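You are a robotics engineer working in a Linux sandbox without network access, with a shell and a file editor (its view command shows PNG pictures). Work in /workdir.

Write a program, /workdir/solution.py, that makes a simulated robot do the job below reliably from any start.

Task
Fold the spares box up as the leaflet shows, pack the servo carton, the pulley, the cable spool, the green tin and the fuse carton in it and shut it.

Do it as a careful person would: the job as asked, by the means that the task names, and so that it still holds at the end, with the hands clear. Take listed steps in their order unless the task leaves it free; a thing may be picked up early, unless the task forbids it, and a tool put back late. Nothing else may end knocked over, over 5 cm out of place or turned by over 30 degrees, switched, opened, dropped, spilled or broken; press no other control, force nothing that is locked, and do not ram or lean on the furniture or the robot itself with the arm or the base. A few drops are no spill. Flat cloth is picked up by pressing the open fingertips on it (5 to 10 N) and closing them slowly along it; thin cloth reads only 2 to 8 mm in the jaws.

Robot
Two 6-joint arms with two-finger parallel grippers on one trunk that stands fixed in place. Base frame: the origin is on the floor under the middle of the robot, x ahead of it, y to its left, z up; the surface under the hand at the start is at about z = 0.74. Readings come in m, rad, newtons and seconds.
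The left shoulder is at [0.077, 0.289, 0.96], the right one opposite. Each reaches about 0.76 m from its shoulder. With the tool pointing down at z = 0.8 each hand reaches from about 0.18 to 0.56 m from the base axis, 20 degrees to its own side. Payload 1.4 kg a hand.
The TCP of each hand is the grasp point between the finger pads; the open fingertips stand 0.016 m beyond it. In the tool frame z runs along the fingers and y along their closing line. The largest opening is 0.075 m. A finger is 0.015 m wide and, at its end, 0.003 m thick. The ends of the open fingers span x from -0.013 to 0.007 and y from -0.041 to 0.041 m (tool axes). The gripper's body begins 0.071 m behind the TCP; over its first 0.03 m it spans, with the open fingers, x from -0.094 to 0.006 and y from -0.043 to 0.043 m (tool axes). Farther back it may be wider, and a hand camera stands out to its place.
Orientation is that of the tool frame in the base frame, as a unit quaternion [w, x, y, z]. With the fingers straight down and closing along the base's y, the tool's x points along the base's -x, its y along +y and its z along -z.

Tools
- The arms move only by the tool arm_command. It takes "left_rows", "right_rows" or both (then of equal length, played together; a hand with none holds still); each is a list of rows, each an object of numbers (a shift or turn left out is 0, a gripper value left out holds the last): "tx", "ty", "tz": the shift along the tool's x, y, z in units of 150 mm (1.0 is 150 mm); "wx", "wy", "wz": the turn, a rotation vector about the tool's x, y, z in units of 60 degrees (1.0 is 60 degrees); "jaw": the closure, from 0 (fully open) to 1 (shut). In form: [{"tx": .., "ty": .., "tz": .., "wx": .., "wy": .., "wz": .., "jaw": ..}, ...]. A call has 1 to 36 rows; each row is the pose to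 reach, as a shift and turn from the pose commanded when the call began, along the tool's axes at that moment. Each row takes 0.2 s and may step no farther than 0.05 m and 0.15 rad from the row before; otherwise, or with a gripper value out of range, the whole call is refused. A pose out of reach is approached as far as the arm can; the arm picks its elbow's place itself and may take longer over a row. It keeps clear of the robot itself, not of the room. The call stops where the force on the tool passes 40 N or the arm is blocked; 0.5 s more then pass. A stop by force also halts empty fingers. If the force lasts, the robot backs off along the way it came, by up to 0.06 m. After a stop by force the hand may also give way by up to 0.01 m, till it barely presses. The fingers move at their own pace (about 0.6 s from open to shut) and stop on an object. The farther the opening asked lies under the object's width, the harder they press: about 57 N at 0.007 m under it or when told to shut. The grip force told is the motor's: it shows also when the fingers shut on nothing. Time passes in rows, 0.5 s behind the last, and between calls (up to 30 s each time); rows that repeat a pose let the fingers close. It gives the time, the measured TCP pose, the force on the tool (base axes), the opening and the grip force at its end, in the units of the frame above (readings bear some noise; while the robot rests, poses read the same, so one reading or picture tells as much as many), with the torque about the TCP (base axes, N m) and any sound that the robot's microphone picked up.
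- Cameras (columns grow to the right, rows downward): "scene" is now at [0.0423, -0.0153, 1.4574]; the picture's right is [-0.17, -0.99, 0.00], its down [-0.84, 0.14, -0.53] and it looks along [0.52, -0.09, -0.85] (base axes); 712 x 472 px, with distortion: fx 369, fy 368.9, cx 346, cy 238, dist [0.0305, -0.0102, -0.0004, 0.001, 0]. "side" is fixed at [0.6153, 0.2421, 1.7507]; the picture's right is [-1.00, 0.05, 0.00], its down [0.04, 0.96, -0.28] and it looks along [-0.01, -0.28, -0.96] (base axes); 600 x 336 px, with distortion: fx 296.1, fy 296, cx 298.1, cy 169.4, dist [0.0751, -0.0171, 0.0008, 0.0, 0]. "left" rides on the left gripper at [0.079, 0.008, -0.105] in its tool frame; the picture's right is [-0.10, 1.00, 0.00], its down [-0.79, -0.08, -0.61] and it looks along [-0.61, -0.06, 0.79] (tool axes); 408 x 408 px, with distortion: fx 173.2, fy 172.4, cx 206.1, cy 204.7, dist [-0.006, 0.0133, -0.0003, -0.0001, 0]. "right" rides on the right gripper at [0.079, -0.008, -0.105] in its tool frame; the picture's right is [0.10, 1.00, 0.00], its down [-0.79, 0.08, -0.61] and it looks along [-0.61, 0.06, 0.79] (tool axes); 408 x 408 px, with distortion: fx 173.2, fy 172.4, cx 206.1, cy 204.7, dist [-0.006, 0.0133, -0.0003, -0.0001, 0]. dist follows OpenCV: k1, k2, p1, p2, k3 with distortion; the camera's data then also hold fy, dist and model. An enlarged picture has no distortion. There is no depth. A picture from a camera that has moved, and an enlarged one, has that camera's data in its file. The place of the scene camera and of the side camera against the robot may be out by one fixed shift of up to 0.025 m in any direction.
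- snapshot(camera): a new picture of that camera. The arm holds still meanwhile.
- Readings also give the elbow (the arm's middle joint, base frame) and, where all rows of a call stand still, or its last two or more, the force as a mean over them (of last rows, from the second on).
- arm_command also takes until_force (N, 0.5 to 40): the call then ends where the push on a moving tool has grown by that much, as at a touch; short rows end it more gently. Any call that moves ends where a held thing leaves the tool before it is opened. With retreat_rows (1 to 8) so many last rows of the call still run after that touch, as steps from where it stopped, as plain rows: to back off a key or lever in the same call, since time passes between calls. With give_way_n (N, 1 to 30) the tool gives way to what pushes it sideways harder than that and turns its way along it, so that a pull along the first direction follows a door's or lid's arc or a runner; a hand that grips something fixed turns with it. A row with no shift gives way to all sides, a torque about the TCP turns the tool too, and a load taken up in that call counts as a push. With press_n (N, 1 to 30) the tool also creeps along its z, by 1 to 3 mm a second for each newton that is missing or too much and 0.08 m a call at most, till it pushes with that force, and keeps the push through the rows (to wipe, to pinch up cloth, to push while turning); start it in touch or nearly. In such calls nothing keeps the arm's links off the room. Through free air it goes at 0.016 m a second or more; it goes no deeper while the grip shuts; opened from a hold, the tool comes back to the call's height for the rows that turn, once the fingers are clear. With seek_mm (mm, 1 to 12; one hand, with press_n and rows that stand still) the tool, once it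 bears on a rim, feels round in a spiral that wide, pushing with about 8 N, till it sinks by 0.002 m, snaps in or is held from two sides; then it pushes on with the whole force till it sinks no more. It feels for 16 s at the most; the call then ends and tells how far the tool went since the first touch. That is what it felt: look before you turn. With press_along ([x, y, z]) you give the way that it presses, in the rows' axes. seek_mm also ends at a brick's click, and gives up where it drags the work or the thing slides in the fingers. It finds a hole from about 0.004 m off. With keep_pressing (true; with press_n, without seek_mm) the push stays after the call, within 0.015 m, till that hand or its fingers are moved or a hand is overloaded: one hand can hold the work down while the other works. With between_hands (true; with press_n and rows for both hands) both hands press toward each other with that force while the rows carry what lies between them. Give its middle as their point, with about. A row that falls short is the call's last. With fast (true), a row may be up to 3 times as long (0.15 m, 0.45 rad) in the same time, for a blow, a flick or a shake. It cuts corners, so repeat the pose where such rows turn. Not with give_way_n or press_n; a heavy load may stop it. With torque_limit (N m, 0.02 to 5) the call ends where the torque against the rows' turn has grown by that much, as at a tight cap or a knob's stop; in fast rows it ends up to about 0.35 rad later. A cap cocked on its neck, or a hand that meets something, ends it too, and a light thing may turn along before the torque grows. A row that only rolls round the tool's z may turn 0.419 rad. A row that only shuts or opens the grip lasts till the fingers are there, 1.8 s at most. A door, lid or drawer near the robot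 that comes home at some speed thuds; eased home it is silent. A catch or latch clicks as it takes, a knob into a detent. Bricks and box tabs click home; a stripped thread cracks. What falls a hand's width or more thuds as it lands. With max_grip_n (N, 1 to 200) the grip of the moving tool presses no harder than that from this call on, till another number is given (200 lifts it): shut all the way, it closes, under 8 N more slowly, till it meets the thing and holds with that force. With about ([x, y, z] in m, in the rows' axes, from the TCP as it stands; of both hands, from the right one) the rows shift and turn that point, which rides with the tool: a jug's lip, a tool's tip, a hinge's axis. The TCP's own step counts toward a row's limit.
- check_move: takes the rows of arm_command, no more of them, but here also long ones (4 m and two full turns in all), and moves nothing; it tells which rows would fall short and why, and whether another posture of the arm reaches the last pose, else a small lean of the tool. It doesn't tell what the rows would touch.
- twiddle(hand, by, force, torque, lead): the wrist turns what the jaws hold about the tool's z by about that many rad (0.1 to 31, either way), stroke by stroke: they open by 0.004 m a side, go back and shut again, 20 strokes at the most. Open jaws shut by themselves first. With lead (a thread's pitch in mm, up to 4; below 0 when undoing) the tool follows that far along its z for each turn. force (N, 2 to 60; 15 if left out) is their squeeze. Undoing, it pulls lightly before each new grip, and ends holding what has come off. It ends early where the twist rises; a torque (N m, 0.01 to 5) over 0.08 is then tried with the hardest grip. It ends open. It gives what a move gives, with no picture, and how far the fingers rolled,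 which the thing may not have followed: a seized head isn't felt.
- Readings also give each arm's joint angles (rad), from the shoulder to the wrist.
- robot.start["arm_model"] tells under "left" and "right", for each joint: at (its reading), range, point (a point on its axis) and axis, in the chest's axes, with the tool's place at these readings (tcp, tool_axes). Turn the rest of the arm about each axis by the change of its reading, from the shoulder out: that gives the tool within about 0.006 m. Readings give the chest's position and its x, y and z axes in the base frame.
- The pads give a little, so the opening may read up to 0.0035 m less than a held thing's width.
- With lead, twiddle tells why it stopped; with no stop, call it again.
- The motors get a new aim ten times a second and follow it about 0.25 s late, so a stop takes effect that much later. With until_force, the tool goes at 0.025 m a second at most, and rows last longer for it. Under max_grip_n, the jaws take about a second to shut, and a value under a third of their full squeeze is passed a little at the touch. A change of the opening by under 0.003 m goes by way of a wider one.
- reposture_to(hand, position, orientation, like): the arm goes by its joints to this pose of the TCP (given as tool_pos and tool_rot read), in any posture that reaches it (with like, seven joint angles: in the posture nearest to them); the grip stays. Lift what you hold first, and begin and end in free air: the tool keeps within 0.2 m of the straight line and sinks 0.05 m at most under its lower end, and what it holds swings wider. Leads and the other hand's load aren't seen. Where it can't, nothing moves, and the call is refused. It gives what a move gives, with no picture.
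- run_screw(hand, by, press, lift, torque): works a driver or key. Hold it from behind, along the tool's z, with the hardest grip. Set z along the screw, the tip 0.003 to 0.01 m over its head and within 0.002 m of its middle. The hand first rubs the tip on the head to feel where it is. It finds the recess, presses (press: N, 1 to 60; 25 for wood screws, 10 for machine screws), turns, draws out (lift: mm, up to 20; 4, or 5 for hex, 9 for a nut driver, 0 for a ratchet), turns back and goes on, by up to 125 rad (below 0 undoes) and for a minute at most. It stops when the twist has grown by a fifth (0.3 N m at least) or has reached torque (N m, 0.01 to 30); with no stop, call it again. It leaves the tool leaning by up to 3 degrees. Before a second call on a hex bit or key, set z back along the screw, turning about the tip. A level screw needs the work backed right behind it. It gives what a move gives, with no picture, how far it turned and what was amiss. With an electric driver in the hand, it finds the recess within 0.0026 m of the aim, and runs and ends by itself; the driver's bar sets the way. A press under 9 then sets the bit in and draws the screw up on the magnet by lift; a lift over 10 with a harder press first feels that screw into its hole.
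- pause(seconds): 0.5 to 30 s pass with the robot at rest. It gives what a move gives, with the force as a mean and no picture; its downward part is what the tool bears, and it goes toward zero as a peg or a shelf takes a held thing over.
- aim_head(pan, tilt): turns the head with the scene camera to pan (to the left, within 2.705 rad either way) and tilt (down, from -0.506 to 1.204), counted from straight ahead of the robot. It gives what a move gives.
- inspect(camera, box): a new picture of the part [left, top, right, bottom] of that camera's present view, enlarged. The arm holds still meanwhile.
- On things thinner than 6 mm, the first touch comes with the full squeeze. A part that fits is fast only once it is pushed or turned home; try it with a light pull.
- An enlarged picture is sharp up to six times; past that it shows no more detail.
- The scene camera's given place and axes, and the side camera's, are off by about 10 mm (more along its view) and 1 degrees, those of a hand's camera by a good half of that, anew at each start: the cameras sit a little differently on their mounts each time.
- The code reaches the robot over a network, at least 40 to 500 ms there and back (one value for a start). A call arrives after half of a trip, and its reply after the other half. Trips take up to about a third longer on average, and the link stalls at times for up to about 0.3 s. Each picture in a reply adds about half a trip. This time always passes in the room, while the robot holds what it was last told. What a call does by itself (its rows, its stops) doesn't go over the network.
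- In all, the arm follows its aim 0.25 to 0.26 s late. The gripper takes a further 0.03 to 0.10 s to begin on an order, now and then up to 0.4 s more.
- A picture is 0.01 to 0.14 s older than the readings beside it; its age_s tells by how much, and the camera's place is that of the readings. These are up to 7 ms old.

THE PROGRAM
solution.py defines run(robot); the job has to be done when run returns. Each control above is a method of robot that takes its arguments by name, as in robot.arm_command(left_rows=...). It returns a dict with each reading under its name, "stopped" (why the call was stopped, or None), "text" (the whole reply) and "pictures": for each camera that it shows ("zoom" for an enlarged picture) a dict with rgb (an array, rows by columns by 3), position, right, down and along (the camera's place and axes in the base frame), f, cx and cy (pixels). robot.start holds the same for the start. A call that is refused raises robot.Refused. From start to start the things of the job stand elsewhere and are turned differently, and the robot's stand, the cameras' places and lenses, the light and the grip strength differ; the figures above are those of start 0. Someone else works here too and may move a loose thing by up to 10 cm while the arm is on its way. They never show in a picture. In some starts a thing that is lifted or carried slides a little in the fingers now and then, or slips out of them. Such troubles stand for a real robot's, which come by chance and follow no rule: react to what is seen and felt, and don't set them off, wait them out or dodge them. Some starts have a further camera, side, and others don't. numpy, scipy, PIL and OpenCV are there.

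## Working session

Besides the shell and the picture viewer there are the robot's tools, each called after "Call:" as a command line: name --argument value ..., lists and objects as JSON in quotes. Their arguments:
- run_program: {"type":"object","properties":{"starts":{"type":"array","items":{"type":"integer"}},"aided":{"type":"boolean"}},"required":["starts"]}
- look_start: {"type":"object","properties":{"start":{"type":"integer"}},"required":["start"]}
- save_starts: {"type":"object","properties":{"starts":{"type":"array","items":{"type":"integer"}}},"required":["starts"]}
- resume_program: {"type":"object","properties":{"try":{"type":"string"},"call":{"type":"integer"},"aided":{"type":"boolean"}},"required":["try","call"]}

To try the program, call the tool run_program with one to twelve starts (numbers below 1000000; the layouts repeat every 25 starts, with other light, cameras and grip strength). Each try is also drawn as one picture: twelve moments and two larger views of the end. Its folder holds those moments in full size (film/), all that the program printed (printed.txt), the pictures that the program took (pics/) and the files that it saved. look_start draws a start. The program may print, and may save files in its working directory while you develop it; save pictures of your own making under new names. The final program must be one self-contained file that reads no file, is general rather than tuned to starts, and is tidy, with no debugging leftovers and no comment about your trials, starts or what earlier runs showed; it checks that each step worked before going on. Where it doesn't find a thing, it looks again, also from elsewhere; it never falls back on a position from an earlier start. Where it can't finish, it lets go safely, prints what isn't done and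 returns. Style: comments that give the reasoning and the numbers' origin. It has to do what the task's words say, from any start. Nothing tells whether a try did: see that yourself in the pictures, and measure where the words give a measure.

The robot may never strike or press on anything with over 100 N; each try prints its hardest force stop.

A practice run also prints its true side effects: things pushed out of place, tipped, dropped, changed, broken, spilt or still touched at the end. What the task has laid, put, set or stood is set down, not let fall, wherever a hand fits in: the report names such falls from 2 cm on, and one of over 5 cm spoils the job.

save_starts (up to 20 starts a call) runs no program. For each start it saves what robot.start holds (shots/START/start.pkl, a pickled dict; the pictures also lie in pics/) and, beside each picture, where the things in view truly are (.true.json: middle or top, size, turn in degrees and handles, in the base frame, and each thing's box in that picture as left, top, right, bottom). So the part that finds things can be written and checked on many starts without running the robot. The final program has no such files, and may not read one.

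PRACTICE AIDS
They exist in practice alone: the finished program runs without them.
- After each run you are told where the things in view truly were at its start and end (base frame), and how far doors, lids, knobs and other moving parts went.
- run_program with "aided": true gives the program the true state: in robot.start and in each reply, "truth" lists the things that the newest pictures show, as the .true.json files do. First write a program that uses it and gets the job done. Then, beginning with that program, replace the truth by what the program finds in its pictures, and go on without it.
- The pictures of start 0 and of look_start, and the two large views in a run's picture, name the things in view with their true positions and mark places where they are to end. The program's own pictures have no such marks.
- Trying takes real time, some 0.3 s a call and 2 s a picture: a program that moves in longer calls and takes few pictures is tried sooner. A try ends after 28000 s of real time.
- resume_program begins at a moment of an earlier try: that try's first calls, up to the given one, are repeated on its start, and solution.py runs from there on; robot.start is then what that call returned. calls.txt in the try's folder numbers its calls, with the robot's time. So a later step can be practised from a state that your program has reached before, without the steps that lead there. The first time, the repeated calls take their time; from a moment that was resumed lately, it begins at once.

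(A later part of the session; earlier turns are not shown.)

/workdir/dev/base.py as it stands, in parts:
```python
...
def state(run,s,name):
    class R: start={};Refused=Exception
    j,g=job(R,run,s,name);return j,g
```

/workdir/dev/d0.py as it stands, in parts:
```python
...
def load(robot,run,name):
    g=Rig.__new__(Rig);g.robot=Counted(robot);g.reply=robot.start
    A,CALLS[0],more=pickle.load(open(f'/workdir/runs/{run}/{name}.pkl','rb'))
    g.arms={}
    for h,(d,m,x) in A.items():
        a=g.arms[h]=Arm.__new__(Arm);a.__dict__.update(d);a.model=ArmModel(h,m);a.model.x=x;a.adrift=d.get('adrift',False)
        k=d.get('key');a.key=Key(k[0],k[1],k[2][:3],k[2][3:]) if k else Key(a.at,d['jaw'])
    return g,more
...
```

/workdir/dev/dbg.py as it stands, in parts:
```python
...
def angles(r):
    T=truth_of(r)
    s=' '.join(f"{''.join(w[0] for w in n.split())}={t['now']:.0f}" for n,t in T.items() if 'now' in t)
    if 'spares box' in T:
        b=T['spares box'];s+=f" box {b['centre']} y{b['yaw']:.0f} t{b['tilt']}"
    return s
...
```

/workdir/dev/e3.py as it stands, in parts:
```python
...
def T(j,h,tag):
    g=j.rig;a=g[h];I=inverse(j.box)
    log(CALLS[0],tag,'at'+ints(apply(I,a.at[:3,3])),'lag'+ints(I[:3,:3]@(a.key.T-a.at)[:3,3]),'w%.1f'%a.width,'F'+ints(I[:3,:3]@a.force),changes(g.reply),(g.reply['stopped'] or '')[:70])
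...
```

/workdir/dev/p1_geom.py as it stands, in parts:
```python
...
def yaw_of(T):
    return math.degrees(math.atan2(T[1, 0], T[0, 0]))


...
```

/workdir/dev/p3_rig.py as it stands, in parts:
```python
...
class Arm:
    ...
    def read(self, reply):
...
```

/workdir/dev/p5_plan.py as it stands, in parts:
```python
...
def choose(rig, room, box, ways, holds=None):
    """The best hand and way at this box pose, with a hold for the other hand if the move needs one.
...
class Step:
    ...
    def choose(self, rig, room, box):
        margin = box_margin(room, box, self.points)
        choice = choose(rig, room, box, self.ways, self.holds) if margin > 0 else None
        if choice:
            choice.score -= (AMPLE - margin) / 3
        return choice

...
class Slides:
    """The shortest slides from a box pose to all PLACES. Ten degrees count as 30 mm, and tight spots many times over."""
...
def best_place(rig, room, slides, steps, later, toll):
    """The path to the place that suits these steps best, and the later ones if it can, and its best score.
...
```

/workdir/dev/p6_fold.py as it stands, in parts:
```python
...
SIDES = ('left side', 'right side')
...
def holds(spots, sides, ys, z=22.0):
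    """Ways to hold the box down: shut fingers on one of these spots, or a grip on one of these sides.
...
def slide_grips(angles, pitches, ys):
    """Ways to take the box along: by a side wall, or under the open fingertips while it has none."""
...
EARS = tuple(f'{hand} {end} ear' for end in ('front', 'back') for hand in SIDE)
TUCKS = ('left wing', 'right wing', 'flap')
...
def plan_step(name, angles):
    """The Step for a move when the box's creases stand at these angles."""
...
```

```bash
cd /workdir/dev; sed -n 1,290p p7_job.py
```

```text
# ---------------------------------------------------------------- the job

# A step that scores this much is done where the box stands.
EASY = 14.0
# How often one move may fail before the job is given up.
PATIENCE = 3


class Job:
    def __init__(self, rig):
        self.rig, self.angles = rig, {}
        self.box = self.room = self.scene = None
        self.done, self.failures, self.move = set(), {}, None

    # ------------------------------------------------------------ looking

    def look_round(self):
        """Finds the blank, calibrates the arms and the scene camera on it, and maps the room."""
        rig = self.rig
        rig.take(rig.robot.aim_head(pan=0.0, tilt=1.0))
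        pictures = [rig.picture('scene')]
        rig.play({hand: [Key(parked(hand), 75)] for hand in SIDE}, step=40, hold=1)
        camera, why = pictures[0].told, 'the blank is not in view'
        for _ in range(4):
            pictures.append(rig.picture('scene'))
            before = find_blank(pictures[-1], camera)
            if before is None:
                continue
            box = camera @ inverse(before.camera)
            box = on_table(*box[:2, 3], yaw_of(box))
            # Till the camera is calibrated, things may stand 35 mm from where they seem to.
            self.room = Room(pictures, camera, box, doubt=35)
            try:
                self.box = calibrate(rig, self.room, box, pictures)
            except Failed as failure:
                why = str(failure)
                log('FAILED', why)
                self.park()
                continue
            pictures.append(rig.picture('scene'))
            after = fit_box(pictures[-1], before.camera, spread(25, 1.5), widest=5)
            corners = [pictures[-1].flat(apply(inverse(fit.camera), RIM[::100])) for fit in (before, after)]
            if after.share > 0.7 and np.abs(corners[0] - corners[1]).max() < 2.5:
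                self.scene = self.box @ after.camera
                self.room = Room(pictures, self.scene, self.box)
                return
            why = 'the blank was moved meanwhile'
            log('FAILED', why)
        raise Failed(why)

    def refresh(self, hand, doubt=None, guesses=({},), mm=8.0, deg=3.0):
        """Measures the box's place, and the creases in doubt, from the hand camera as it stands."""
        arm = self.rig[hand]
        camera, picture = arm.camera, self.rig.picture(hand)
        doubt = {**{k: 6.0 for k, a in self.angles.items() if a and a != 90}, **(doubt or {})}

        def best_fit(box):
            guess = inverse(box) @ camera
            cov = level_play(guess, mm, deg) + spread(1.0, 0.4)
            return max((fit_box(picture, guess, cov, {**self.angles, **more}, doubt, widest=14) for more in guesses), key=lambda fit: fit.count)

        fit = best_fit(self.box)
        if fit.share < 0.75:
            box = search_box(picture, camera, self.angles, self.box)
            fit = max(fit, fit if box is None else best_fit(box), key=lambda fit: fit.count)
        seen = camera @ inverse(fit.camera)
        # Keep the spot under the fingers exact when the pose is laid flat on the table.
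        spot = apply(inverse(seen), [*arm.at[:2, 3], TABLE_Z])
        log('   fit', hand, fit.count, round(fit.share, 2), f'dz{spot[2]:.1f}', *[f"{''.join(w[0] for w in k.split())}{fit.angles[k]:.0f}({fit.doubt[k]:.0f})" for k in doubt if fit.doubt[k] < 0.8 * doubt[k]])
        if fit.count < 120 or fit.share < 0.55:
            raise Failed('the box does not look as it should')
        self.box = on_table(*(arm.at[:3, 3] - rot(UP, yaw_of(seen)) @ spot)[:2], yaw_of(seen))
        log('   box', self.box[:2, 3], round(yaw_of(self.box), 1))
        return fit

    def view(self, spot, distance):
        """Brings a hand camera to look at a spot (in the box frame); returns that hand."""
        choice = choose(self.rig, self.room, self.box, Ways(viewpoints(np.asarray(spot, float), distance), box_points(self.angles)))
        if choice is None:
            raise Failed('no hand can get a view there')
        self.park(other(choice.hand))
        self.go(choice.hand, choice.way.keys[0].within(self.box))
        return choice.hand

    def relocate(self):
        """Finds the box with the scene camera, and measures it anew from above."""
        picture = self.rig.picture('scene')
        for near in (self.box, None):
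            box = search_box(picture, self.scene, self.angles, near)
            if box is not None:
                self.box = box
                hand = self.view([0, 50, 0], 330)
                try:
                    return self.measure(hand)
                except Failed:
                    self.park()
        raise Failed('the box cannot be found')

    def measure(self, hand):
        """Measures every crease that is free to move and can be made out, trying several shapes where it may have sprung."""
        if 'back' in self.angles and self.angles['back'] < 90:
            self.measure_back(hand, 33)
        elif 'top' in self.angles and self.angles.get('front') != 90:
            self.measure_front(hand)
        doubt = {name: 15.0 for name, angle in self.angles.items() if angle != 90 and name in (*SIDES, *EARS, *TUCKS)}
        fit = self.refresh(hand, doubt)
        self.angles.update({name: max(0.0, fit.angles[name]) for name in doubt if fit.doubt[name] < 4})

    def measure_front(self, hand):
        shapes = ((0, 25, 0), (15, 30, 0), (35, 32, 0), (55, 40, 10), (55, 55, 45), (75, 70, 80), (89, 80, 100))
        names = ('front', 'top', 'inner')
        fit = self.refresh(hand, dict.fromkeys(names, 12), [dict(zip(names, shape)) for shape in shapes])
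        self.angles.update({name: max(0.0, fit.angles[name]) for name in names})

    def measure_back(self, hand, rest):
        """Finds out whether the tray stands tipped or the lid is in the air, and at what angle."""
        guesses = [{'floor': a, 'back': 0} for a in (rest, rest + 8)] + [{'floor': 0, 'back': a} for a in (rest, rest / 2, 0)]
        fit = self.refresh(hand, {'floor': 8, 'back': 8}, guesses)
        bend = max(fit.angles['floor'] + fit.angles['back'], 0)
        self.angles.update({'floor': bend, 'back': 0} if fit.angles['floor'] > 12 else {'floor': 0, 'back': bend})

    # ------------------------------------------------------------ getting about

    def go(self, hand, key, load=0.0):
        walls, back = box_points(self.angles), inverse(np.eye(4) if self.box is None else self.box)
        travel(self.rig, self.room, hand, key, lambda points: walls.query(apply(back, points))[0], load)

    def park(self, *hands):
        for hand in hands or SIDE:
            if np.abs(gap(self.rig[hand].key.T, parked(hand))[:3]).max() > 10:
                self.go(hand, Key(parked(hand)))

    def clear(self):
        """Lets go of whatever the hands touch, lifts them off the work and parks them."""
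        rig = self.rig
        for hand, arm in rig.arms.items():
            height = arm.at[2, 3] - TABLE_Z
            if height < 110:
                key = Key(arm.at, min(75.0, arm.width + 25) if arm.width > 1 else 0)
                # An arm at full stretch can rise only if it draws in as well.
                inwards = unit((shoulder(hand) - key.T[:3, 3]) * [1, 1, 0])
                ends = [pose(inwards * mm + UP * min(80, 120 - height)) @ key.T for mm in range(0, 61, 10)]
                rig.move(hand, key, key, key, max(ends, key=lambda T: min(0.03, arm.model.slack(arm.model.joints_for(T)))), step=12, hold=1)
            if arm.adrift:
                rig.jump(hand, arm.key.T)
        self.park()

    def take_hold(self, hand, key, grip=200):
        """Comes down to a key in the box frame, and either grips the wall there or presses on the card."""
        rig, key = self.rig, key.within(self.box)
        if key.jaw == ASTRIDE:
            stopped = (rig.move(hand, key.raised(55), key.raised(0)) or rig.grip(hand, 0, 5, max_grip_n=grip)
                       or rig.move(hand, key.with_jaw(0), hold=1))
        else:
            stopped = rig.move(hand, key.raised(55), key.raised(8), key.raised(0), key, step=14, hold=1)
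        T(self, hand, 'holds')
        if stopped:
            raise Failed(f'the {hand} hand could not take hold of the box')

    def let_go(self, hand, jaw):
        key = self.rig[hand].key.raised(0)
        self.rig.move(hand, key, *[key.with_jaw(jaw)] * 3, key.raised(70).with_jaw(jaw), hold=1)

    def begin(self, choice, doubt=None):
        """Brings the hand over its work and looks at it, with the other one parked or holding the box."""
        hand, helper, planned = choice.hand, other(choice.hand), self.box

        def look(which):
            fit = self.refresh(which, doubt)
            if np.linalg.norm(apply(self.box, RIM[::100]) - apply(planned, RIM[::100]), axis=1).max() > 45:
                raise Failed('the box is not where it was')
            return fit

        if choice.hold is None:
            self.park(helper)
        else:
            self.park(hand)
            self.go(helper, choice.hold.keys[0].within(self.box))
            look(helper)
            self.take_hold(helper, choice.hold.keys[1])
        self.go(hand, choice.way.keys[0].within(self.box))
        return look(hand)

    def end(self, choice):
        self.let_go(other(choice.hand), choice.hold.keys[1].jaw)

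    def slide(self, path):
        """Drags the box along these poses, taking a new grip where an arm's range ends."""
        rig, grips = self.rig, slide_grips(self.angles, (0, -15, 15, -30, 30), (0, -30, 30))
        while len(path) > 1:
            best = None
            for hand, arm in rig.arms.items():
                margins = np.minimum.accumulate(grips.margins(arm.model, self.room, path))
                values = np.where(margins >= TIGHT, margins - grips.cost + 4 * np.arange(len(path))[:, None], -np.inf)
                values[0], values[-1] = -np.inf, values[-1] + 8
                end, way = np.unravel_index(values.argmax(), values.shape)
                if values[end, way] > (best.score if best else -np.inf):
                    best, last = Choice(values[end, way], hand, grips.ways[way]), end
            if best is None:
                raise Failed('no hand can slide the box on')
            hand, key = best.hand, best.way.keys[1]
            self.begin(best)
            self.take_hold(hand, key, 40)
            # The table's friction is 0.4 of the press.
            drag = -0.4 * key.load[2] * unit(path[last][:3, 3] - path[0][:3, 3] + 1e-6)
            if rig.move(hand, *[Key(box @ key.T, None, key.load[:3] + drag) for box in path[1:last + 1]], step=12, turn=4, hold=1):
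                raise Failed('the box would not slide')
            T(self, hand, f'slid {last}/{len(path) - 1}')
            self.box, path = path[last], path[last:]
            rig.move(hand, Key(rig[hand].at))
            self.let_go(hand, key.jaw)
            self.refresh(hand)

    def pending(self):
        """The moves that are left, in the leaflet's order; those of one group may go in any order."""
        done, tipped_up = self.done, self.angles.get('floor', 0) > 0
        tucks = [name for name in TUCKS if name not in done]
        groups = [[name for name in group if name not in done] for group in (SIDES, EARS, ['top'], ['front'], ['tabs'])]
        # Wings and flap are folded while the tray stands tipped and the lid lies on the table.
        groups += [['back'] * bool(tucks and not tipped_up), tucks, ['floor'] * bool(tucks or tipped_up), ['lid'] * ('lid' not in done)]
        return [group for group in groups if group]

    def next_move(self):
        """The easiest of the next moves and how to do it; the box is slid to a better place first if that helps."""
        names, *later = self.pending()
        steps = {name: plan_step(name, self.angles).shuffled(self.failures.get(name, 0)) for name in names}

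        def easiest():
            choices = {name: step.choose(self.rig, self.room, self.box) for name, step in steps.items()}
            self.move = max(names, key=lambda name: choices[name].score if choices[name] else -np.inf)
            return choices[self.move]

        choice = easiest()
        # The flat blank has nothing to grip, so it is slid as little as may be.
        flat = all(self.angles.get(side, 0) <= 55 for side in SIDES)
        if choice is None or choice.score < (3 if flat else EASY):
            ahead, then = dict(self.angles), []
            for group in [] if flat else [names] + [group for group in later if group != ['tabs']][:2]:
                then += [plan_step(name, ahead) for name in group if group is not names]
                for done in group:
                    ahead.update(LEAVES[done])
            slides = (Shifts if flat else Slides)(self.rig, self.room, self.box, self.angles, slide_grips(self.angles, (0, -30, 30), (0,)))
            path, score = best_place(self.rig, self.room, slides, list(steps.values()), then, 0.1 if flat else 0.004)
            if path is not None and (choice is None or score > choice.score + 2):
                self.slide(path)
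                choice = easiest()
        if choice is None:
            raise Failed(f'no hand can get at the {self.move}')
        log('==', self.move, choice.hand, round(choice.score), 'cost', round(choice.way.cost, 1), choice.hold and (round(choice.hold.cost, 1), choice.hold.keys[1].jaw), 't', round(self.rig.reply['time_s']))
        return choice

    def work(self):
        """Does all moves. After a failure the hands are cleared and the box is measured anew."""
        lost = False
        while self.pending():
            try:
                if lost:
                    self.clear()
                    self.relocate()
                    lost = False
                self.do(self.next_move())
                self.done.add(self.move)
                keep(self.move.replace(' ', '_'), self)
            except Failed as failure:
                self.failures[self.move], lost = self.failures.get(self.move, 0) + 1, True
                log('FAILED', failure, changes(self.rig.reply))
                if self.failures[self.move] > PATIENCE:
                    raise

    def do(self, choice):
        name = self.move
        if name in SIDES:
            self.crease(name, choice, 45, 77.5, 145)
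        elif name in TUCKS:
            self.crease(name, choice, 35.2 if name == 'flap' else 36.2, *TUCK[name])
        elif name in EARS:
            self.ear(name, choice)
        elif name == 'top':
            self.crease(name, choice, 50.4, 22)
        else:
            {'front': self.front, 'tabs': self.tabs, 'back': self.back, 'floor': self.lay_down, 'lid': self.shut}[name](choice)

    # ------------------------------------------------------------ folding

    def stroke(self, hand, s, length, rest, tilts):
        """Lifts a flap from its rest by tilting the hand. Returns the hand's tilt, or None if it was stopped."""
        rig, arm, press = self.rig, self.rig[hand], s.press
```

```bash
cd /workdir/dev; sed -n 290,540p p7_job.py; cat d0.py e2.py e3.py base.py
```

```text
        def span(tilt):
            rise = min(length, s.inset * sin(max(tilt, 0)) + length * sin(rest))
            return s.inset * cos(tilt) + max(1.5, math.sqrt(length ** 2 - rise ** 2))

        # The jaws take up their slack under a light press, since tips that slide under load trip the
        # force stop. The squeeze acts against the pinning tip's friction, about half of the press.
        reach, shove = span(0), press / 4 if rest < 15 else 0
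        if (rig.move(hand, s.key(-3, 75, press=0, above=8), s.key(-3, 75, press=0, above=3), s.key(-3, 75, press=0),
                     *[s.key(-3, 75, press=6)] * 2, *[s.key(-3, reach, reach - 2, press=6)] * 4, s.key(-3, reach, reach - 2, press=press / 1.5),
                     *[s.key(-3, reach, reach - 2, shove=shove)] * 2, *[s.key(-3, reach, reach - 9, shove=shove)] * 2,
                     step=14, max_grip_n=0.46 * press + shove / 2)):
            T(self, hand, 'stopped')
            return None
        short = min(0.0, arm.width + 1.5 - span(0))
        stopped = rig.move(hand, *[s.key(t, span(t), span(t) + short - 9, shove=shove) for t in tilts])
        T(self, hand, f'stroke {span(tilts[-1]):.0f}')
        return None if stopped else tilts[-1]

    def press_over(self, hand, s, bend):
        """Presses a standing flap over, with the inner tip far enough in for the flap's edge to pass."""
        rig = self.rig
        angles = np.linspace(90, bend, 6)
        if not rig.move(hand, s.key(0, 75, press=0, above=8), s.key(0, 75, press=0), *[s.key(0, 75, press=10)] * 2,
                        *[s.over(a, min(s.press, a / 7)) for a in angles], step=3, turn=4, hold=1, max_grip_n=16):
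            rig.pause(SET)
        T(self, hand, f'over {bend:.0f}')
        rig.move(hand, s.over(120, 10), s.over(90, 8), s.key(10, 75, press=4), step=6)

    def crease(self, name, choice, length, least, bend=None):
        """Folds a flap that lies on the table till it rests at 'least' degrees or more.

        With a bend, it is stood up and then pressed over that far, which has to be done at least once.
        """
        rig, hand, s = self.rig, choice.hand, choice.way.straddle
        creases = {name: 15, 'inner': 10} if name == 'top' else {name: 15}
        self.angles.setdefault(name, 0.0)
        fit, presses = self.begin(choice, creases), 0
        for _ in range(14):
            self.angles.update({k: max(0.0, fit.angles[k]) for k in creases})
            rest = self.angles[name] + 0.87 * self.angles['inner'] if name == 'top' else self.angles[name]
            log('  rest', round(rest), changes(rig.reply))
            # Pressing it over again adds less each time, so the demand eases.
            if rest >= least - 2 * max(presses - 1, 0) and (presses or not bend):
                return
            if bend and rest > 50:
                s = s.moved(min(length, 71 - length * cos(rest)), self.box)
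                rig.move(hand, s.key(0, 75, press=0, above=55), s.key(0, 75, press=0, above=20))
                self.press_over(hand, s, bend)
                self.angles[name], presses = bend * KEPT, presses + 1
            else:
                s = s.moved(min(68.5 - length * cos(rest), 75 - length), self.box)
                rig.move(hand, s.key(-3, 75, press=0, above=20))
                # While the flap is flat, only the pad's last 3 mm bear on it, so that stroke is short. The
                # wall top shares its bend with the inner wall, and needs a long one to keep any of it.
                tilts = (0, 3, 6, 10, 14, 18) if rest < 6 else (2, 8, 13, 19, 25, 30)
                tilt = self.stroke(hand, s, length, rest, tilts if bend else (*tilts, tilts[-1] / 2 + 18, 37)) or 0
                if not tilt:
                    s.press = 19.0
                self.angles[name] = min(rest + 15, 45) if bend else self.angles[name] + 8
                # Under about 25 degrees of rest, closing the jaws only drags the box along.
                if bend and tilt and rest > 22 and not rig.move(hand, s.closed(30), s.closed(34), step=3, hold=2):
                    self.angles[name] = 60
                if tilt and (self.angles[name] == 60 or not bend):
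                    rig.pause(SET / 2)
                    T(self, hand, 'held')
                rig.move(hand, s.key(tilt, 75, press=8), s.key(tilt / 3, 75, press=0, above=3))
            rig.move(hand, s.key(0, 75, press=0, above=70), hold=1)
            fit = self.refresh(hand, creases, [{}, {name: rest}])
        raise Failed(f'the {name} would not fold')

    def ear(self, name, choice):
        rig, hand, side = self.rig, choice.hand, PANELS[name][0]
        self.angles.setdefault(name, 0.0)
        self.angles[side] = min(self.begin(choice).angles[side], 89)
        keys = [key.within(self.box) for key in ear_keys(name, self.angles[side], choice.way.lean, choice.way.rolls, 10)[0]]
        stopped = rig.move(hand, keys[0].raised(50), *keys, hold=1)
        T(self, hand, 'bent')
        if stopped or rig[hand].lag > 18:
            raise Failed(f'the {name} jammed')
        rig.settle(hand, 2.5)
        rig.pause(SET)
        T(self, hand, 'held')
        rig.move(hand, keys[9].raised(0), keys[8].raised(0), keys[8].raised(60), hold=1)
        self.end(choice)
        fit = self.refresh(hand, {name: 15}, [{name: angle} for angle in (88, 45, 0)])
        T(self, hand, 'left')
        # An ear that is well in hardly shows against the card behind it.
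        self.angles[name] = fit.angles[name] if fit.doubt[name] < 5 else 88
        if self.angles[name] < 65:
            raise Failed(f'the {name} sprang back')

    def front(self, choice):
        """Raises the front wall, and rolls its top and the inner wall over the ears."""
        rig, hand, arm, shape = self.rig, choice.hand, self.rig[choice.hand], choice.way.shape
        self.begin(choice)
        for _ in range(3):
            if self.angles.get('front', 0) >= 27:
                break
            keys = [key.within(self.box) for key in front_keys(RAISE, *shape)]
            rig.move(hand, keys[0].raised(50), keys[0], step=12, hold=1, max_grip_n=200)
            rig.settle(hand)
            if rig.move(hand, *keys[1:], step=6, hold=1):
                raise Failed('the front wall would not rise')
            T(self, hand, 'lift')
            rig.pause(SET / 2)
            start = front_keys(ROLL, *shape)[0].within(self.box)
            rig.move(hand, *[key.raised(0).with_jaw(30) for key in keys[-2:3:-1]], keys[4].raised(50).with_jaw(30), start.raised(30), hold=1)
            self.measure_front(hand)
            T(self, hand, 'lifted')
        else:
            raise Failed('the front wall would not stay up')
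        path = ROLL_AGAIN if self.angles['top'] + self.angles['inner'] > 70 else ROLL
        keys = [key.within(self.box) for key in front_keys(path, *shape)]
        rig.move(hand, keys[0].raised(30), keys[0], step=12, hold=1, max_grip_n=200)
        rig.settle(hand)
        for k, key in enumerate(keys[1:-3]):
            if rig.move(hand, key, step=8, hold=1):
                raise Failed('the front wall would not roll')
            T(self, hand, f'key {k + 1}')
        for _ in range(4):
            rig.move(hand, *keys[-3:-1], step=6, hold=1)
            short = arm.at[2, 3] - keys[-2].T[2, 3]
            T(self, hand, 'down')
            rig.move(hand, keys[-1] if short < 8 else keys[-1].raised(short), step=4, hold=2)
            T(self, hand, 'closed')
            if short < 8:
                break
            rig.move(hand, keys[-3].raised(short - 12), step=6)
        clicks = rig.clicks
        rig.grip(hand, 0, 8, max_grip_n=8)
        T(self, hand, 'pinched')

        def at(z, jaw, lean, fz=0):
            return front_keys([(-72.5 + jaw / 2 + 1.5, z, 0, fz, lean, jaw)], *shape)[0].within(self.box)

        for force, lean in ((8, 0), (14, 0), (24, 0), (12, -8), (14, 15), (8, 0), (14, 0)):
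            # Front wall, ears and inner wall together are 9 mm thick.
            if rig.clicks - clicks >= 2 or not 6 < arm.width < 14:
                break
            rig.move(hand, *[at(15, 12, 0)] * 2, at(33, 12, lean, 2), step=6, hold=1)
            T(self, hand, 'up')
            rig.grip(hand, 0, 6, max_grip_n=force)
            T(self, hand, 'squeezed')
            rig.move(hand, at(31, 0, lean, -force / 2), at(27, 0, lean, -force), at(14, 0, lean, -force), step=3, hold=2)
            T(self, hand, f'RATCHET {force} {lean} clicks {rig.clicks - clicks}')
            rig.move(hand, at(15, 0, 0))
            rig.grip(hand, 0, 4, max_grip_n=8)
        for jaw in (12, 16, ASTRIDE):
            rig.grip(hand, jaw, 2, max_grip_n=200)
        rig.move(hand, arm.key.raised(70), hold=1)
        self.end(choice)
        T(self, hand, 'left')
        if rig.clicks - clicks >= 2:
            self.done.add('tabs')
        else:
            self.measure_front(hand)
            if self.angles['front'] < 80:
                raise Failed('the inner wall did not stay down')
        self.angles.update(LEAVES['front'])

    def tabs(self, choice):
        rig, hand = self.rig, choice.hand
        self.begin(choice)
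        key = choice.way.keys[1].within(self.box)
        rig.move(hand, key.raised(14), hold=1)
        rig.settle(hand)
        rig.move(hand, key.raised(3), *[key.raised(0).towards(key, s) for s in (0.25, 0.5, 0.75, 1)], step=4, hold=4)
        T(self, hand, 'pressed')
        rig.move(hand, key.raised(0), key.raised(60), hold=1)
        if rig.clicks < 2:
            self.angles['front'] = 89
            self.done.discard('front')
            raise Failed('the tabs did not click home')

    def tip(self, choice, turns):
        """Takes the tray through these angles by a side wall. It may turn in the pinch; then it is put back."""
        rig, hand, G = self.rig, choice.hand, choice.way.G
        self.begin(choice)
        key = tipping(G, turns[0]).with_jaw(30).within(self.box)
        rig.move(hand, key.raised(50), key.raised(0), hold=1)
        rig.settle(hand, 2.5)
        rig.grip(hand, 0, 6, max_grip_n=200)
        for start, deg in zip(turns, turns[1:]):
            rig.move(hand, *[tipping(G, a).within(self.box) for a in np.linspace(start, deg, 9)[1:]], turn=5, hold=1)
            T(self, hand, f'tipped {deg}')
            self.angles.update({'floor': deg, 'back': 0})
            if deg == max(turns):
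                rig.pause(SET)
            elif deg > start:
                reached = self.refresh(hand, {'floor': 10}, [{'floor': deg * part} for part in (1, 0.6, 0.2)]).angles['floor']
                if reached < deg - 8:
                    rig.move(hand, *[tipping(G, a).within(self.box) for a in np.linspace(deg, deg - reached, 4)], turn=5)
                    break
        key = rig[hand].key.raised(0)
        rig.move(hand, key, *[key.with_jaw(30)] * 3, key.raised(70).with_jaw(30), hold=1)
        self.measure_back(hand, 33)
        T(self, hand, 'left')

    def back(self, choice):
        """Bends the back wall's crease by tipping the tray up. It stays tipped, with the lid flat on the table."""
        if not self.angles.get('floor'):
            self.tip(choice, TIP_TURNS)
        if not self.angles['floor']:
            raise Failed('the back wall would not stay bent')

    def lay_down(self, choice):
        if self.angles['floor']:
            self.tip(choice, (self.angles['floor'], 0))
        if self.angles['floor']:
            raise Failed('the box would not stand level')

    def shut(self, choice):
        rig, hand = self.rig, choice.hand
        log('shut', choice.way.shape)
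        self.begin(choice, {'back': 8})
        rest = self.angles['back']
        keys = [key.within(self.box) for key in shut_keys([(rest, 16, 14), *SHUT], *choice.way.shape)]
        rig.move(hand, keys[0].raised(0), hold=1)
        rig.settle(hand, 2.5)
        for k, key in enumerate(keys[1:]):
            rig.move(hand, key, step=10, hold=1)
            peek(rig, hand)
            T(self, hand, f'shut {SHUT[k][0]}')
            if k == LET_GO:
                rig.pause(SET / 2)
                self.end(choice)
                self.angles.update(lid_angles(SHUT[k][0]))
                self.park(other(hand))
                peek(rig, hand)
                T(self, hand, 'alone')
        for f in (5, 10):
            rig.move(hand, Key(keys[-1].T, 0, -f * UP), hold=2)
            peek(rig, hand)
            T(self, hand, f'press {f}')
        rig.pause(SET)
        rig.move(hand, keys[-1].raised(0), keys[-1].raised(70), step=8, hold=1)
        for _ in range(3):
            peek(rig, hand)
            T(self, hand, 'left')
            rig.pause(5)


TUCK = {'left wing': (86, 165), 'right wing': (86, 165), 'flap': (86, 165)}

# ---- debugging helpers (not part of the final program)
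import pickle,os,glob
np.set_printoptions(precision=1,suppress=True,linewidth=220)
def log(*a):
    with open('log.txt','a') as f: print(*a,file=f)
def truth_of(r): return {t['name'].replace('spares box ',''):t for t in r.get('truth',[])}
def true_box(r):
    b=truth_of(r)['spares box']
    return on_table(b['centre'][0]*1000,b['centre'][1]*1000,b['yaw'])
def angles_of(r):
    T=truth_of(r)
    s=' '.join(f"{''.join(w[0] for w in n.split())}={t['now']:.0f}" for n,t in T.items() if 'now' in t and abs(t['now'])>.5)
    if 'spares box' in T:
        b=T['spares box'];s+=f" box{np.array(b['centre'])*1000} y{b['yaw']:.0f} t{b['tilt']}"
    return s
CALLS=[0]
class Counted:
    def __init__(s,robot): s.r=robot;s.start=robot.start;s.Refused=robot.Refused
    def __getattr__(s,n):
        def f(**k):
            CALLS[0]+=1;r=getattr(s.r,n)(**k)
            for l in r['text'].split('\n'):
                if any(w in l for w in('sound','click','heard','thud','short','reach')): log('   !!',CALLS[0],l[:200])
            return r
        return f
def say(tag,g,B,*hs):
    I=inverse(B)
    log(f"[{CALLS[0]}] {tag} t={g.reply.get('time_s')}",*[f"{h[0]} at{apply(I,g[h].at[:3,3])} aim{apply(I,g[h].key.T[:3,3])} F{B[:3,:3].T@g[h].force} w{g[h].width:.1f}" for h in hs],angles_of(g.reply),(g.reply['stopped'] or '')[:60])
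def P(B,tip,z,x): return B@pose(tip,axes(z,x))
CAMS={}
def look(g,cam,p,size):
    if cam not in CAMS: CAMS[cam]=g.picture(cam)
    c=CAMS[cam];X=apply(inverse(c.told),p);u,v=c.pixels(X);k=size/2/X[2]*c.f[0];W,H=c.size;a=k*W/H
    r=g.robot.inspect(camera=cam,box=[int(max(0,u-a)),int(max(0,v-k)),int(min(W,u+a)),int(min(H,v+k))])
    if 'truth' in r: g.reply=dict(g.reply,truth=r['truth'])
def save(name,g,**more):
    pickle.dump(({h:(dict(a.__dict__,model=None,key=(a.key.T,a.key.jaw,a.key.load)),a.model.mount,a.model.x) for h,a in g.arms.items()},CALLS[0],more),open(f'{name}.pkl','wb'));log('saved',name,'after call',CALLS[0])
def load(robot,run,name):
    g=Rig.__new__(Rig);g.robot=Counted(robot);g.reply=robot.start
    A,CALLS[0],more=pickle.load(open(f'/workdir/runs/{run}/{name}.pkl','rb'))
    g.arms={}
    for h,(d,m,x) in A.items():
        a=g.arms[h]=Arm.__new__(Arm);a.__dict__.update(d);a.model=ArmModel(h,m);a.model.x=x;a.adrift=d.get('adrift',False)
        k=d.get('key');a.key=Key(k[0],k[1],k[2][:3],k[2][3:]) if k else Key(a.at,d['jaw'])
    return g,more
def tilted(lean,deg): return -UP*cos(deg)-np.array([*lean,0])*sin(deg)
def jsay(tag,g,B,h):
    a=g[h];I=inverse(B)
    log(f"[{CALLS[0]}] {tag} t={g.reply.get('time_s')} at{apply(I,a.at[:3,3])} aim{apply(I,a.key.T[:3,3])} F{B[:3,:3].T@a.force} lag(mrad){1000*(joints_for(h,a.sent)-a.q)}",(g.reply['stopped'] or '')[:40])

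DEBUG={}
PHASES=[SIDES,EARS,('top',),('front',),('tabs',),('back',),TUCKS,('floor',),('lid',)]
def chain_from(j,k0,k1=99):
    for k,ph in list(enumerate(PHASES))[k0:k1]:
        if ph==('tabs',) and j.locked: continue
        j.work(ph,*[p for p in PHASES[k+1:] if p!=('tabs',)][:2]);keep(f'ph{k}',j)
    log('DONE')
@guarded
def run(robot):
    v=int(round(robot.start['left_tool_pos'][2]*1e4)+round(robot.start['right_tool_pos'][2]*1e4))%4
    w,f=[((86,165),(86,165)),((80,148),(90,172)),((76,140),(80,150)),((86,158),(90,172))][v]
    TUCK.update({'left wing':w,'right wing':w,'flap':f});log('variant',TUCK)
    j=Job(Rig(Counted(robot)))
    j.look_round();keep('cal',j)
    chain_from(j,0)
def peek(g,h):
    r=g.robot.inspect(camera=h,box=[90,90,330,310])
    if 'truth' in r: g.reply=dict(g.reply,truth=r['truth'])
LAST={}
def changes(r):
    T=truth_of(r);o=[]
    for n,t in T.items():
        if 'now' in t and abs(t['now']-LAST.get(n,0))>=2: LAST[n]=t['now'];o.append(f"{''.join(w[0] for w in n.split())}={t['now']:.0f}")
    if 'spares box' in T:
        b=T['spares box'];v=np.r_[np.array(b['centre'])*1000,b['yaw'],b['tilt']]
        if np.abs(v-LAST.get('box',0)).max()>=2: LAST['box']=v;o.append('box '+ints(v))
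    return ' '.join(o)
def ints(v): return '('+' '.join(f'{x:.0f}' for x in v)+')'
def T(j,h,tag):
    g=j.rig;a=g[h];I=inverse(j.box)
    log(CALLS[0],tag,'at'+ints(apply(I,a.at[:3,3])),'lag'+ints(I[:3,:3]@(a.key.T-a.at)[:3,3]),'w%.1f'%a.width,'F'+ints(I[:3,:3]@a.force),changes(g.reply),(g.reply['stopped'] or '')[:70])
def keep(name,j,**m):
    d={k:v for k,v in j.__dict__.items() if k not in('rig','room','more')}
    room={k:v for k,v in j.room.__dict__.items() if k!='field'}
    save(name,j.rig,job=d,room=room,clicks=j.rig.clicks,**m)
def load_room(d):
    r=Room.__new__(Room);r.__dict__.update(d);r.raise_field();return r
def job(robot,run,start,name):
    g,m=load(robot,f'{run:03d}_start{start}',name);j=Job(g);j.__dict__.update(m['job']);j.room=load_room(m['room']);g.clicks=m['clicks'];j.more=m;return j,g
def resync(j):
    """after a replay: take the arms as they are"""
    g=j.rig;g.take(g.robot.start)
    for h,a in g.arms.items():
        a.sent=a.told;a.key=Key(a.at,a.width);a.trim=np.zeros(6);g.jump(h,pose(UP*max(0,830-a.at[2,3]))@a.at)
    j.park();j.relocate();log('resync',{k:round(v) for k,v in j.angles.items()})
def guarded(f):
    def run(robot):
        try: f(robot)
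        except Exception as e:
            import traceback;log('CRASH',''.join(l for l in traceback.format_exc().splitlines(True) if '~' not in l and '^' not in l)[-700:])
    return run
for f in('p1_geom','p2_box','p3_rig','p4_room','p5_plan','p4_cal','p6_fold','p7_job','d0','e3'):exec(compile(open('/workdir/dev/'+f+'.py').read(),f,'exec'))
import json,time,sys
def log(*a): print(*a)
def things(s,cam='scene'): return {t['name']:t for t in json.load(open(f'/workdir/shots/{s}/pics/000_{cam}.true.json'))['things']}
def start(s): return pickle.load(open(f'/workdir/shots/{s}/start.pkl','rb'))
def survey(s):
    d=sorted(glob.glob(f'/workdir/runs/05[23]_start{s}/cal.pkl'))
    if not d: return None
    A,_,m=pickle.load(open(d[-1],'rb'))
    g=Rig.__new__(Rig);g.arms={}
    for h,(dd,mo,x) in A.items():
        a=g.arms[h]=Arm.__new__(Arm);a.__dict__.update(dd);a.model=ArmModel(h,mo);a.model.x=x;k=dd['key'];a.key=Key(k[0],k[1],k[2][:3],k[2][3:])
    ps=[]
    for p in m['pics']: q=Picture.__new__(Picture);q.__dict__.update(p);ps.append(q)
    m['pics']=ps;m['dir']=os.path.dirname(d[-1])
    return g,m
def room_of(s,m):
    f=f'/tmp/room{s}.pkl'
    if not os.path.exists(f): pickle.dump(Room(m['pics'],m['cam'],m['B']).__dict__,open(f,'wb'))
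    r=Room.__new__(Room);r.__dict__.update(pickle.load(open(f,'rb')));return r
def draw(room,B=None,angles={}):
    h=room.height;im=np.zeros(h.shape+(3,),'u1');im[room.support>0]=(200,120,60);im[h>0]=(0,200,0);im[h>=60]=(0,0,160);im[h>=150]=(0,0,255);im[h>=999]=(255,255,255)
    if B is not None: im[shadow(pose([0,0,1e6]),B,angles)>0]=(80,160,220)
    im[CELLS[...,0]<165]//=2
    return np.ascontiguousarray(im[::-1,::-1])
def sheet(ims,cols,name='a.png'):
    while len(ims)%cols: ims.append(ims[0]*0)
    cv2.imwrite('/workdir/dev/'+name,np.vstack([np.hstack(ims[i:i+cols]) for i in range(0,len(ims),cols)]))
def state(run,s,name):
    class R: start={};Refused=Exception
    j,g=job(R,run,s,name);return j,g
```

```bash
cd /workdir; cat dev/lg.sh dev/sm.sh dev/mm.py; ls runs | tail -30; ls runs/001* runs/002* 2>/dev/null | head -40; tail -40 runs/056_start17/log.txt | cut -c1-170
```

```text
#!/bin/sh
# lg.sh run_start [width]
d=$(ls -d /workdir/runs/$1* | tail -1); cat $d/log.txt | grep -v '^   box\|^blank' | sed 's/  */ /g' | cut -c1-${2:-170}
#!/bin/sh
# one line per try of a run
for d in /workdir/runs/$1_*; do echo "$(basename $d): $(grep '^==\|^FAILED\|^CRASH\|Failed\|Error\|^place\|^DONE' $d/log.txt | sed 's/^== //; s/ cost .* t / t/; s/) (.*/)/; s/left /L/; s/right /R/; s/ left / l/; s/ right / r/' | cut -c1-${2:-70} | tr '\n' '|')"; done
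# mm.py run cols width n1 n2 ... (picture numbers or a-b) -> dev/a.png
import sys,glob,os
from PIL import Image,ImageDraw
d=sorted(glob.glob('/workdir/runs/*'))[-1] if sys.argv[1]=='last' else glob.glob(f'/workdir/runs/{sys.argv[1]}*')[0]
cols,w=int(sys.argv[2]),int(sys.argv[3]);F=sorted(glob.glob(d+'/pics/*.png'),key=lambda f:int(os.path.basename(f).split('_')[0]))
sel=[]
for a in sys.argv[4:]:
    if a[0]=='-': sel+=F[int(a):];continue
    lo,hi=(a.split('-')+[a])[:2] if '-' in a else (a,a)
    sel+=[f for f in F if int(lo)<=int(os.path.basename(f).split('_')[0])<=int(hi)]
if os.path.exists('/workdir/dev/a.png'): os.remove('/workdir/dev/a.png')
ims=[Image.open(f).convert('RGB') for f in sel];h=max(int(i.size[1]*w/i.size[0]) for i in ims)
M=Image.new('RGB',(cols*w,h*((len(ims)+cols-1)//cols)))
for k,(f,i) in enumerate(zip(sel,ims)):
    i=i.resize((w,int(i.size[1]*w/i.size[0])),Image.LANCZOS);ImageDraw.Draw(i).text((3,3),os.path.basename(f)[:-4],fill=(255,255,0));M.paste(i,(k%cols*w,k//cols*h))
M.save('/workdir/dev/a.png');print(len(sel))
052_start3
052_start9
053_start0
053_start1
053_start10
053_start11
053_start12
053_start13
053_start2
053_start4
053_start5
053_start6
053_start7
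053_start8
054_start16
054_start2
054_start6
054_start9
055_start16
055_start6
056_start11
056_start14
056_start15
056_start16
056_start17
056_start19
056_start20
056_start21
056_start6
056_start9
   fit right 418 0.85 dz0.1 lw77(1) f-0(1) b11(5)
   box [511.6 -25.5] 39.7
390 left at(-113 6 81) lag(2 -1 9) w29.8 F(-3 1 0) box (520 -12 741 41 0) 
saved ph7 after call 390
place (400 60 -20) (10) evals 68 cost 343
   fit left 403 0.78 dz2.1 b31(1) lw76(0)
   box [512.9 -27.9] 39.2
396 holds at(-112 30 21) lag(0 0 -1) w2.0 F(-0 0 0) box (519 -14 741 41 0) 
399 slid 8/8 at(-64 246 23) lag(0 5 -3) w2.0 F(-1 -2 4) box (407 65 743 -19 1) 
   fit left 413 0.77 dz-0.3 b29(1) lw75(0)
   box [401.6  52.7] -20.2
== lid left 10 cost 0.0 (2.7, 30.0) t 1189
shut (0, -90, array([0., 0., 0.]), array([0., 0., 0.]))
   fit right 257 0.96 dz-1.6 rbe96(3) b37(2) lw76(4) rw74(5)
   box [401.5  59.6] -19.7
408 holds at(-115 -39 17) lag(4 4 3) w2.1 F(1 1 15) box (406 65 741 -19 0) 
   fit left 476 0.96 dz-0.4 b32(0) lw78(1) rw76(1) f85(0)
   box [399.   56.6] -21.3
414 shut 30 at(-3 244 72) lag(3 2 7) w0.6 F(1 -1 0)  
416 shut 45 at(-3 212 113) lag(3 4 6) w0.6 F(-0 2 0)  
418 shut 60 at(-2 172 143) lag(2 5 6) w0.6 F(1 0 -2) l=4 
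420 shut 75 at(-2 125 163) lag(2 6 6) w0.6 F(-1 1 -1) l=6 
422 shut 90 at(-2 79 170) lag(2 4 6) w0.6 F(2 1 1)  
424 shut 103 at(-3 50 166) lag(3 3 4) w0.6 F(1 1 1) l=14 
426 shut 115 at(-3 28 160) lag(3 1 1) w0.6 F(-1 1 -0) l=24 
430 alone at(-3 26 159) lag(3 4 1) w0.6 F(-1 0 1) l=12 bw=56 lbe=88 box (347 -56 741 -28 0) 
432 shut 128 at(-4 5 140) lag(4 4 1) w0.6 F(0 -0 0) box (340 -74 741 -27 0) 
434 shut 140 at(-3 -6 119) lag(3 2 2) w0.6 F(0 0 1) box (335 -86 741 -27 0) 
436 shut 152 at(-5 -12 96) lag(5 1 4) w0.6 F(-3 -0 1) bw=51 box (328 -109 741 -25 0) 
438 shut 162 at(-5 -12 76) lag(5 -1 5) w0.6 F(-2 -0 1) l=10 bw=42 box (319 -135 741 -24 0) 
440 shut 170 at(-5 -16 61) lag(5 -2 5) w0.6 F(1 1 1)  
442 shut 176 at(-4 -22 50) lag(4 -3 5) w0.6 F(0 1 1) bw=40 box (316 -147 741 -23 0) 
444 shut 180 at(-7 -26 40) lag(7 -5 7) w0.6 F(-0 1 1) box (314 -161 741 -22 0) 
446 press 5 at(-10 -23 34) lag(10 -7 14) w0.6 F(-0 -0 0)  
448 press 10 at(-20 -19 22) lag(20 -12 26) w0.6 F(-0 0 1) lf=87 bw=38 box (315 -166 746 -20 4) 
451 left at(-4 -28 110) lag(4 -2 8) w0.6 F(0 -0 -1) lf=85 box (314 -166 741 -20 0) 
453 left at(-4 -29 110) lag(4 -2 7) w0.6 F(0 0 -0)  
455 left at(-4 -29 111) lag(4 -2 7) w0.6 F(0 0 -0)  
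saved ph8 after call 456
DONE
```

```bash
cd /workdir; python3 -c "
import json
d=json.load(open('shots/17/pics/000_scene.true.json'))
for k in d:
    if k!='things': print(k,d[k])
for t in d['things']: print(json.dumps(t)[:420])
"
```

```text
time_s 0.0
{"name": "spares box", "centre": [0.297, 0.107, 0.741], "size": [0.223, 0.153, 0.003], "yaw": -83.0, "tilt": 0, "foot_top_z": [0.74, 0.743], "box": [323, 238, 441, 335]}
{"name": "servo carton", "centre": [0.537, 0.485, 0.757], "size": [0.056, 0.042, 0.026], "yaw": -99.0, "tilt": 0, "foot_top_z": [0.744, 0.77], "box": [290, 132, 315, 158]}
{"name": "spares box inside", "top": [0.299, 0.107, 0.743], "size": [0.196, 0.116], "yaw": -83.0}
{"name": "pulley", "centre": [0.516, 0.387, 0.756], "size": [0.048, 0.048, 0.024], "yaw": -99.0, "tilt": 0, "foot_top_z": [0.744, 0.768], "box": [319, 154, 338, 175]}
{"name": "cable spool", "centre": [0.438, 0.502, 0.756], "size": [0.042, 0.042, 0.024], "yaw": -99.0, "tilt": 0, "foot_top_z": [0.744, 0.768], "box": [268, 157, 285, 175]}
{"name": "green tin", "centre": [0.398, 0.406, 0.756], "size": [0.039, 0.039, 0.025], "yaw": -99.0, "tilt": 0, "foot_top_z": [0.744, 0.769], "box": [289, 184, 305, 201]}
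{"name": "fuse carton", "centre": [0.345, 0.507, 0.755], "size": [0.046, 0.032, 0.022], "yaw": -99.0, "tilt": 0, "foot_top_z": [0.744, 0.766], "box": [242, 179, 265, 201]}
{"name": "spares box right side", "centre": [0.314, -0.026, 0.741], "moves": "turns", "axis": [-0.99, -0.13, 0.0], "pivot": [0.311, -0.004, 0.741], "now": 0.0, "shut_open": [90.0, 0.0], "box": [421, 274, 459, 343]}
{"name": "spares box right front ear", "centre": [0.213, -0.039, 0.741], "handles": [[0.191, -0.038, 0.741]], "moves": "turns", "axis": [-0.13, 0.99, 0.0], "pivot": [0.242, -0.036, 0.741], "now": -0.0, "shut_open": [90.0, 0.0], "box": [415, 334, 441, 365]}
{"name": "spares box front wall", "centre": [0.198, 0.094, 0.741], "moves": "turns", "axis": [-0.13, 0.99, 0.0], "pivot": [0.221, 0.097, 0.741], "now": -0.0, "shut_open": [90.0, 0.0], "box": [319, 294, 420, 356]}
{"name": "spares box wall top", "centre": [0.173, 0.091, 0.741], "moves": "turns", "axis": [-0.13, 0.99, 0.0], "pivot": [0.176, 0.091, 0.741], "now": -0.0, "shut_open": [90.0, 0.0]}
{"name": "spares box right back ear", "centre": [0.412, -0.013, 0.741], "handles": [[0.43, -0.007, 0.741]], "moves": "turns", "axis": [0.13, -0.99, 0.0], "pivot": [0.387, -0.017, 0.741], "now": 0.0, "shut_open": [90.0, 0.0], "box": [441, 260, 462, 280]}
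{"name": "spares box inner wall", "centre": [0.148, 0.087, 0.741], "handles": [[0.134, 0.086, 0.741]], "moves": "turns", "axis": [-0.13, 0.99, 0.0], "pivot": [0.17, 0.09, 0.741], "now": -0.0, "shut_open": [90.0, 0.0]}
{"name": "spares box back wall", "centre": [0.395, 0.12, 0.741], "moves": "turns", "axis": [0.13, -0.99, 0.0], "pivot": [0.373, 0.117, 0.741], "now": -0.0, "shut_open": [90.0, 0.0], "box": [351, 223, 440, 269]}
{"name": "spares box left side", "centre": [0.28, 0.24, 0.741], "moves": "turns", "axis": [0.99, 0.13, 0.0], "pivot": [0.283, 0.217, 0.741], "now": 0.0, "shut_open": [90.0, 0.0], "box": [305, 232, 350, 293]}
{"name": "spares box left front ear", "centre": [0.179, 0.227, 0.741], "handles": [[0.158, 0.215, 0.741]], "moves": "turns", "axis": [-0.13, 0.99, 0.0], "pivot": [0.207, 0.231, 0.741], "now": -0.0, "shut_open": [90.0, 0.0], "box": [304, 285, 322, 300]}
```

```bash
cd /workdir/dev; cat > t23.py <<'E'
exec(open('/workdir/dev/base.py').read())
j,g=state(56,17,'ph7')
print({k:round(v) for k,v in j.angles.items()},j.box[:2,3],yaw_of(j.box))
j.done=set(SIDES+EARS+TUCKS+('top','front','tabs','back','floor'));j.failures={}
t=time.time()
st=plan_step('lid',j.angles);print(len(st.ways.ways),len(st.holds.ways),time.time()-t)
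c=st.choose(g,j.room,j.box);print(c and c.score,time.time()-t)
sl=Slides(g,j.room,j.box,j.angles,slide_grips(j.angles,(0,-30,30),(0,)));print(time.time()-t)
path,score=best_place(g,j.room,sl,[st],[],0.004);print(score,time.time()-t)
if path is not None:
    c=st.choose(g,j.room,path[-1]);print(c.hand,c.way.shape,c.hold.keys[1].T[:3,3],c.hold.cost)
E
python3 t23.py
```

```text
{'right side': 90, 'left side': 90, 'left front ear': 90, 'left back ear': 88, 'right front ear': 90, 'right back ear': 90, 'top': 90, 'inner': 90, 'front': 90, 'floor': 0, 'back': 10, 'left wing': 75, 'right wing': 78, 'flap': 93} [511.6 -25.5] 39.729954755148384
846 0 6.9780638217926025
None 7.037792205810547
26.092998266220093
-inf 66.81873178482056
```

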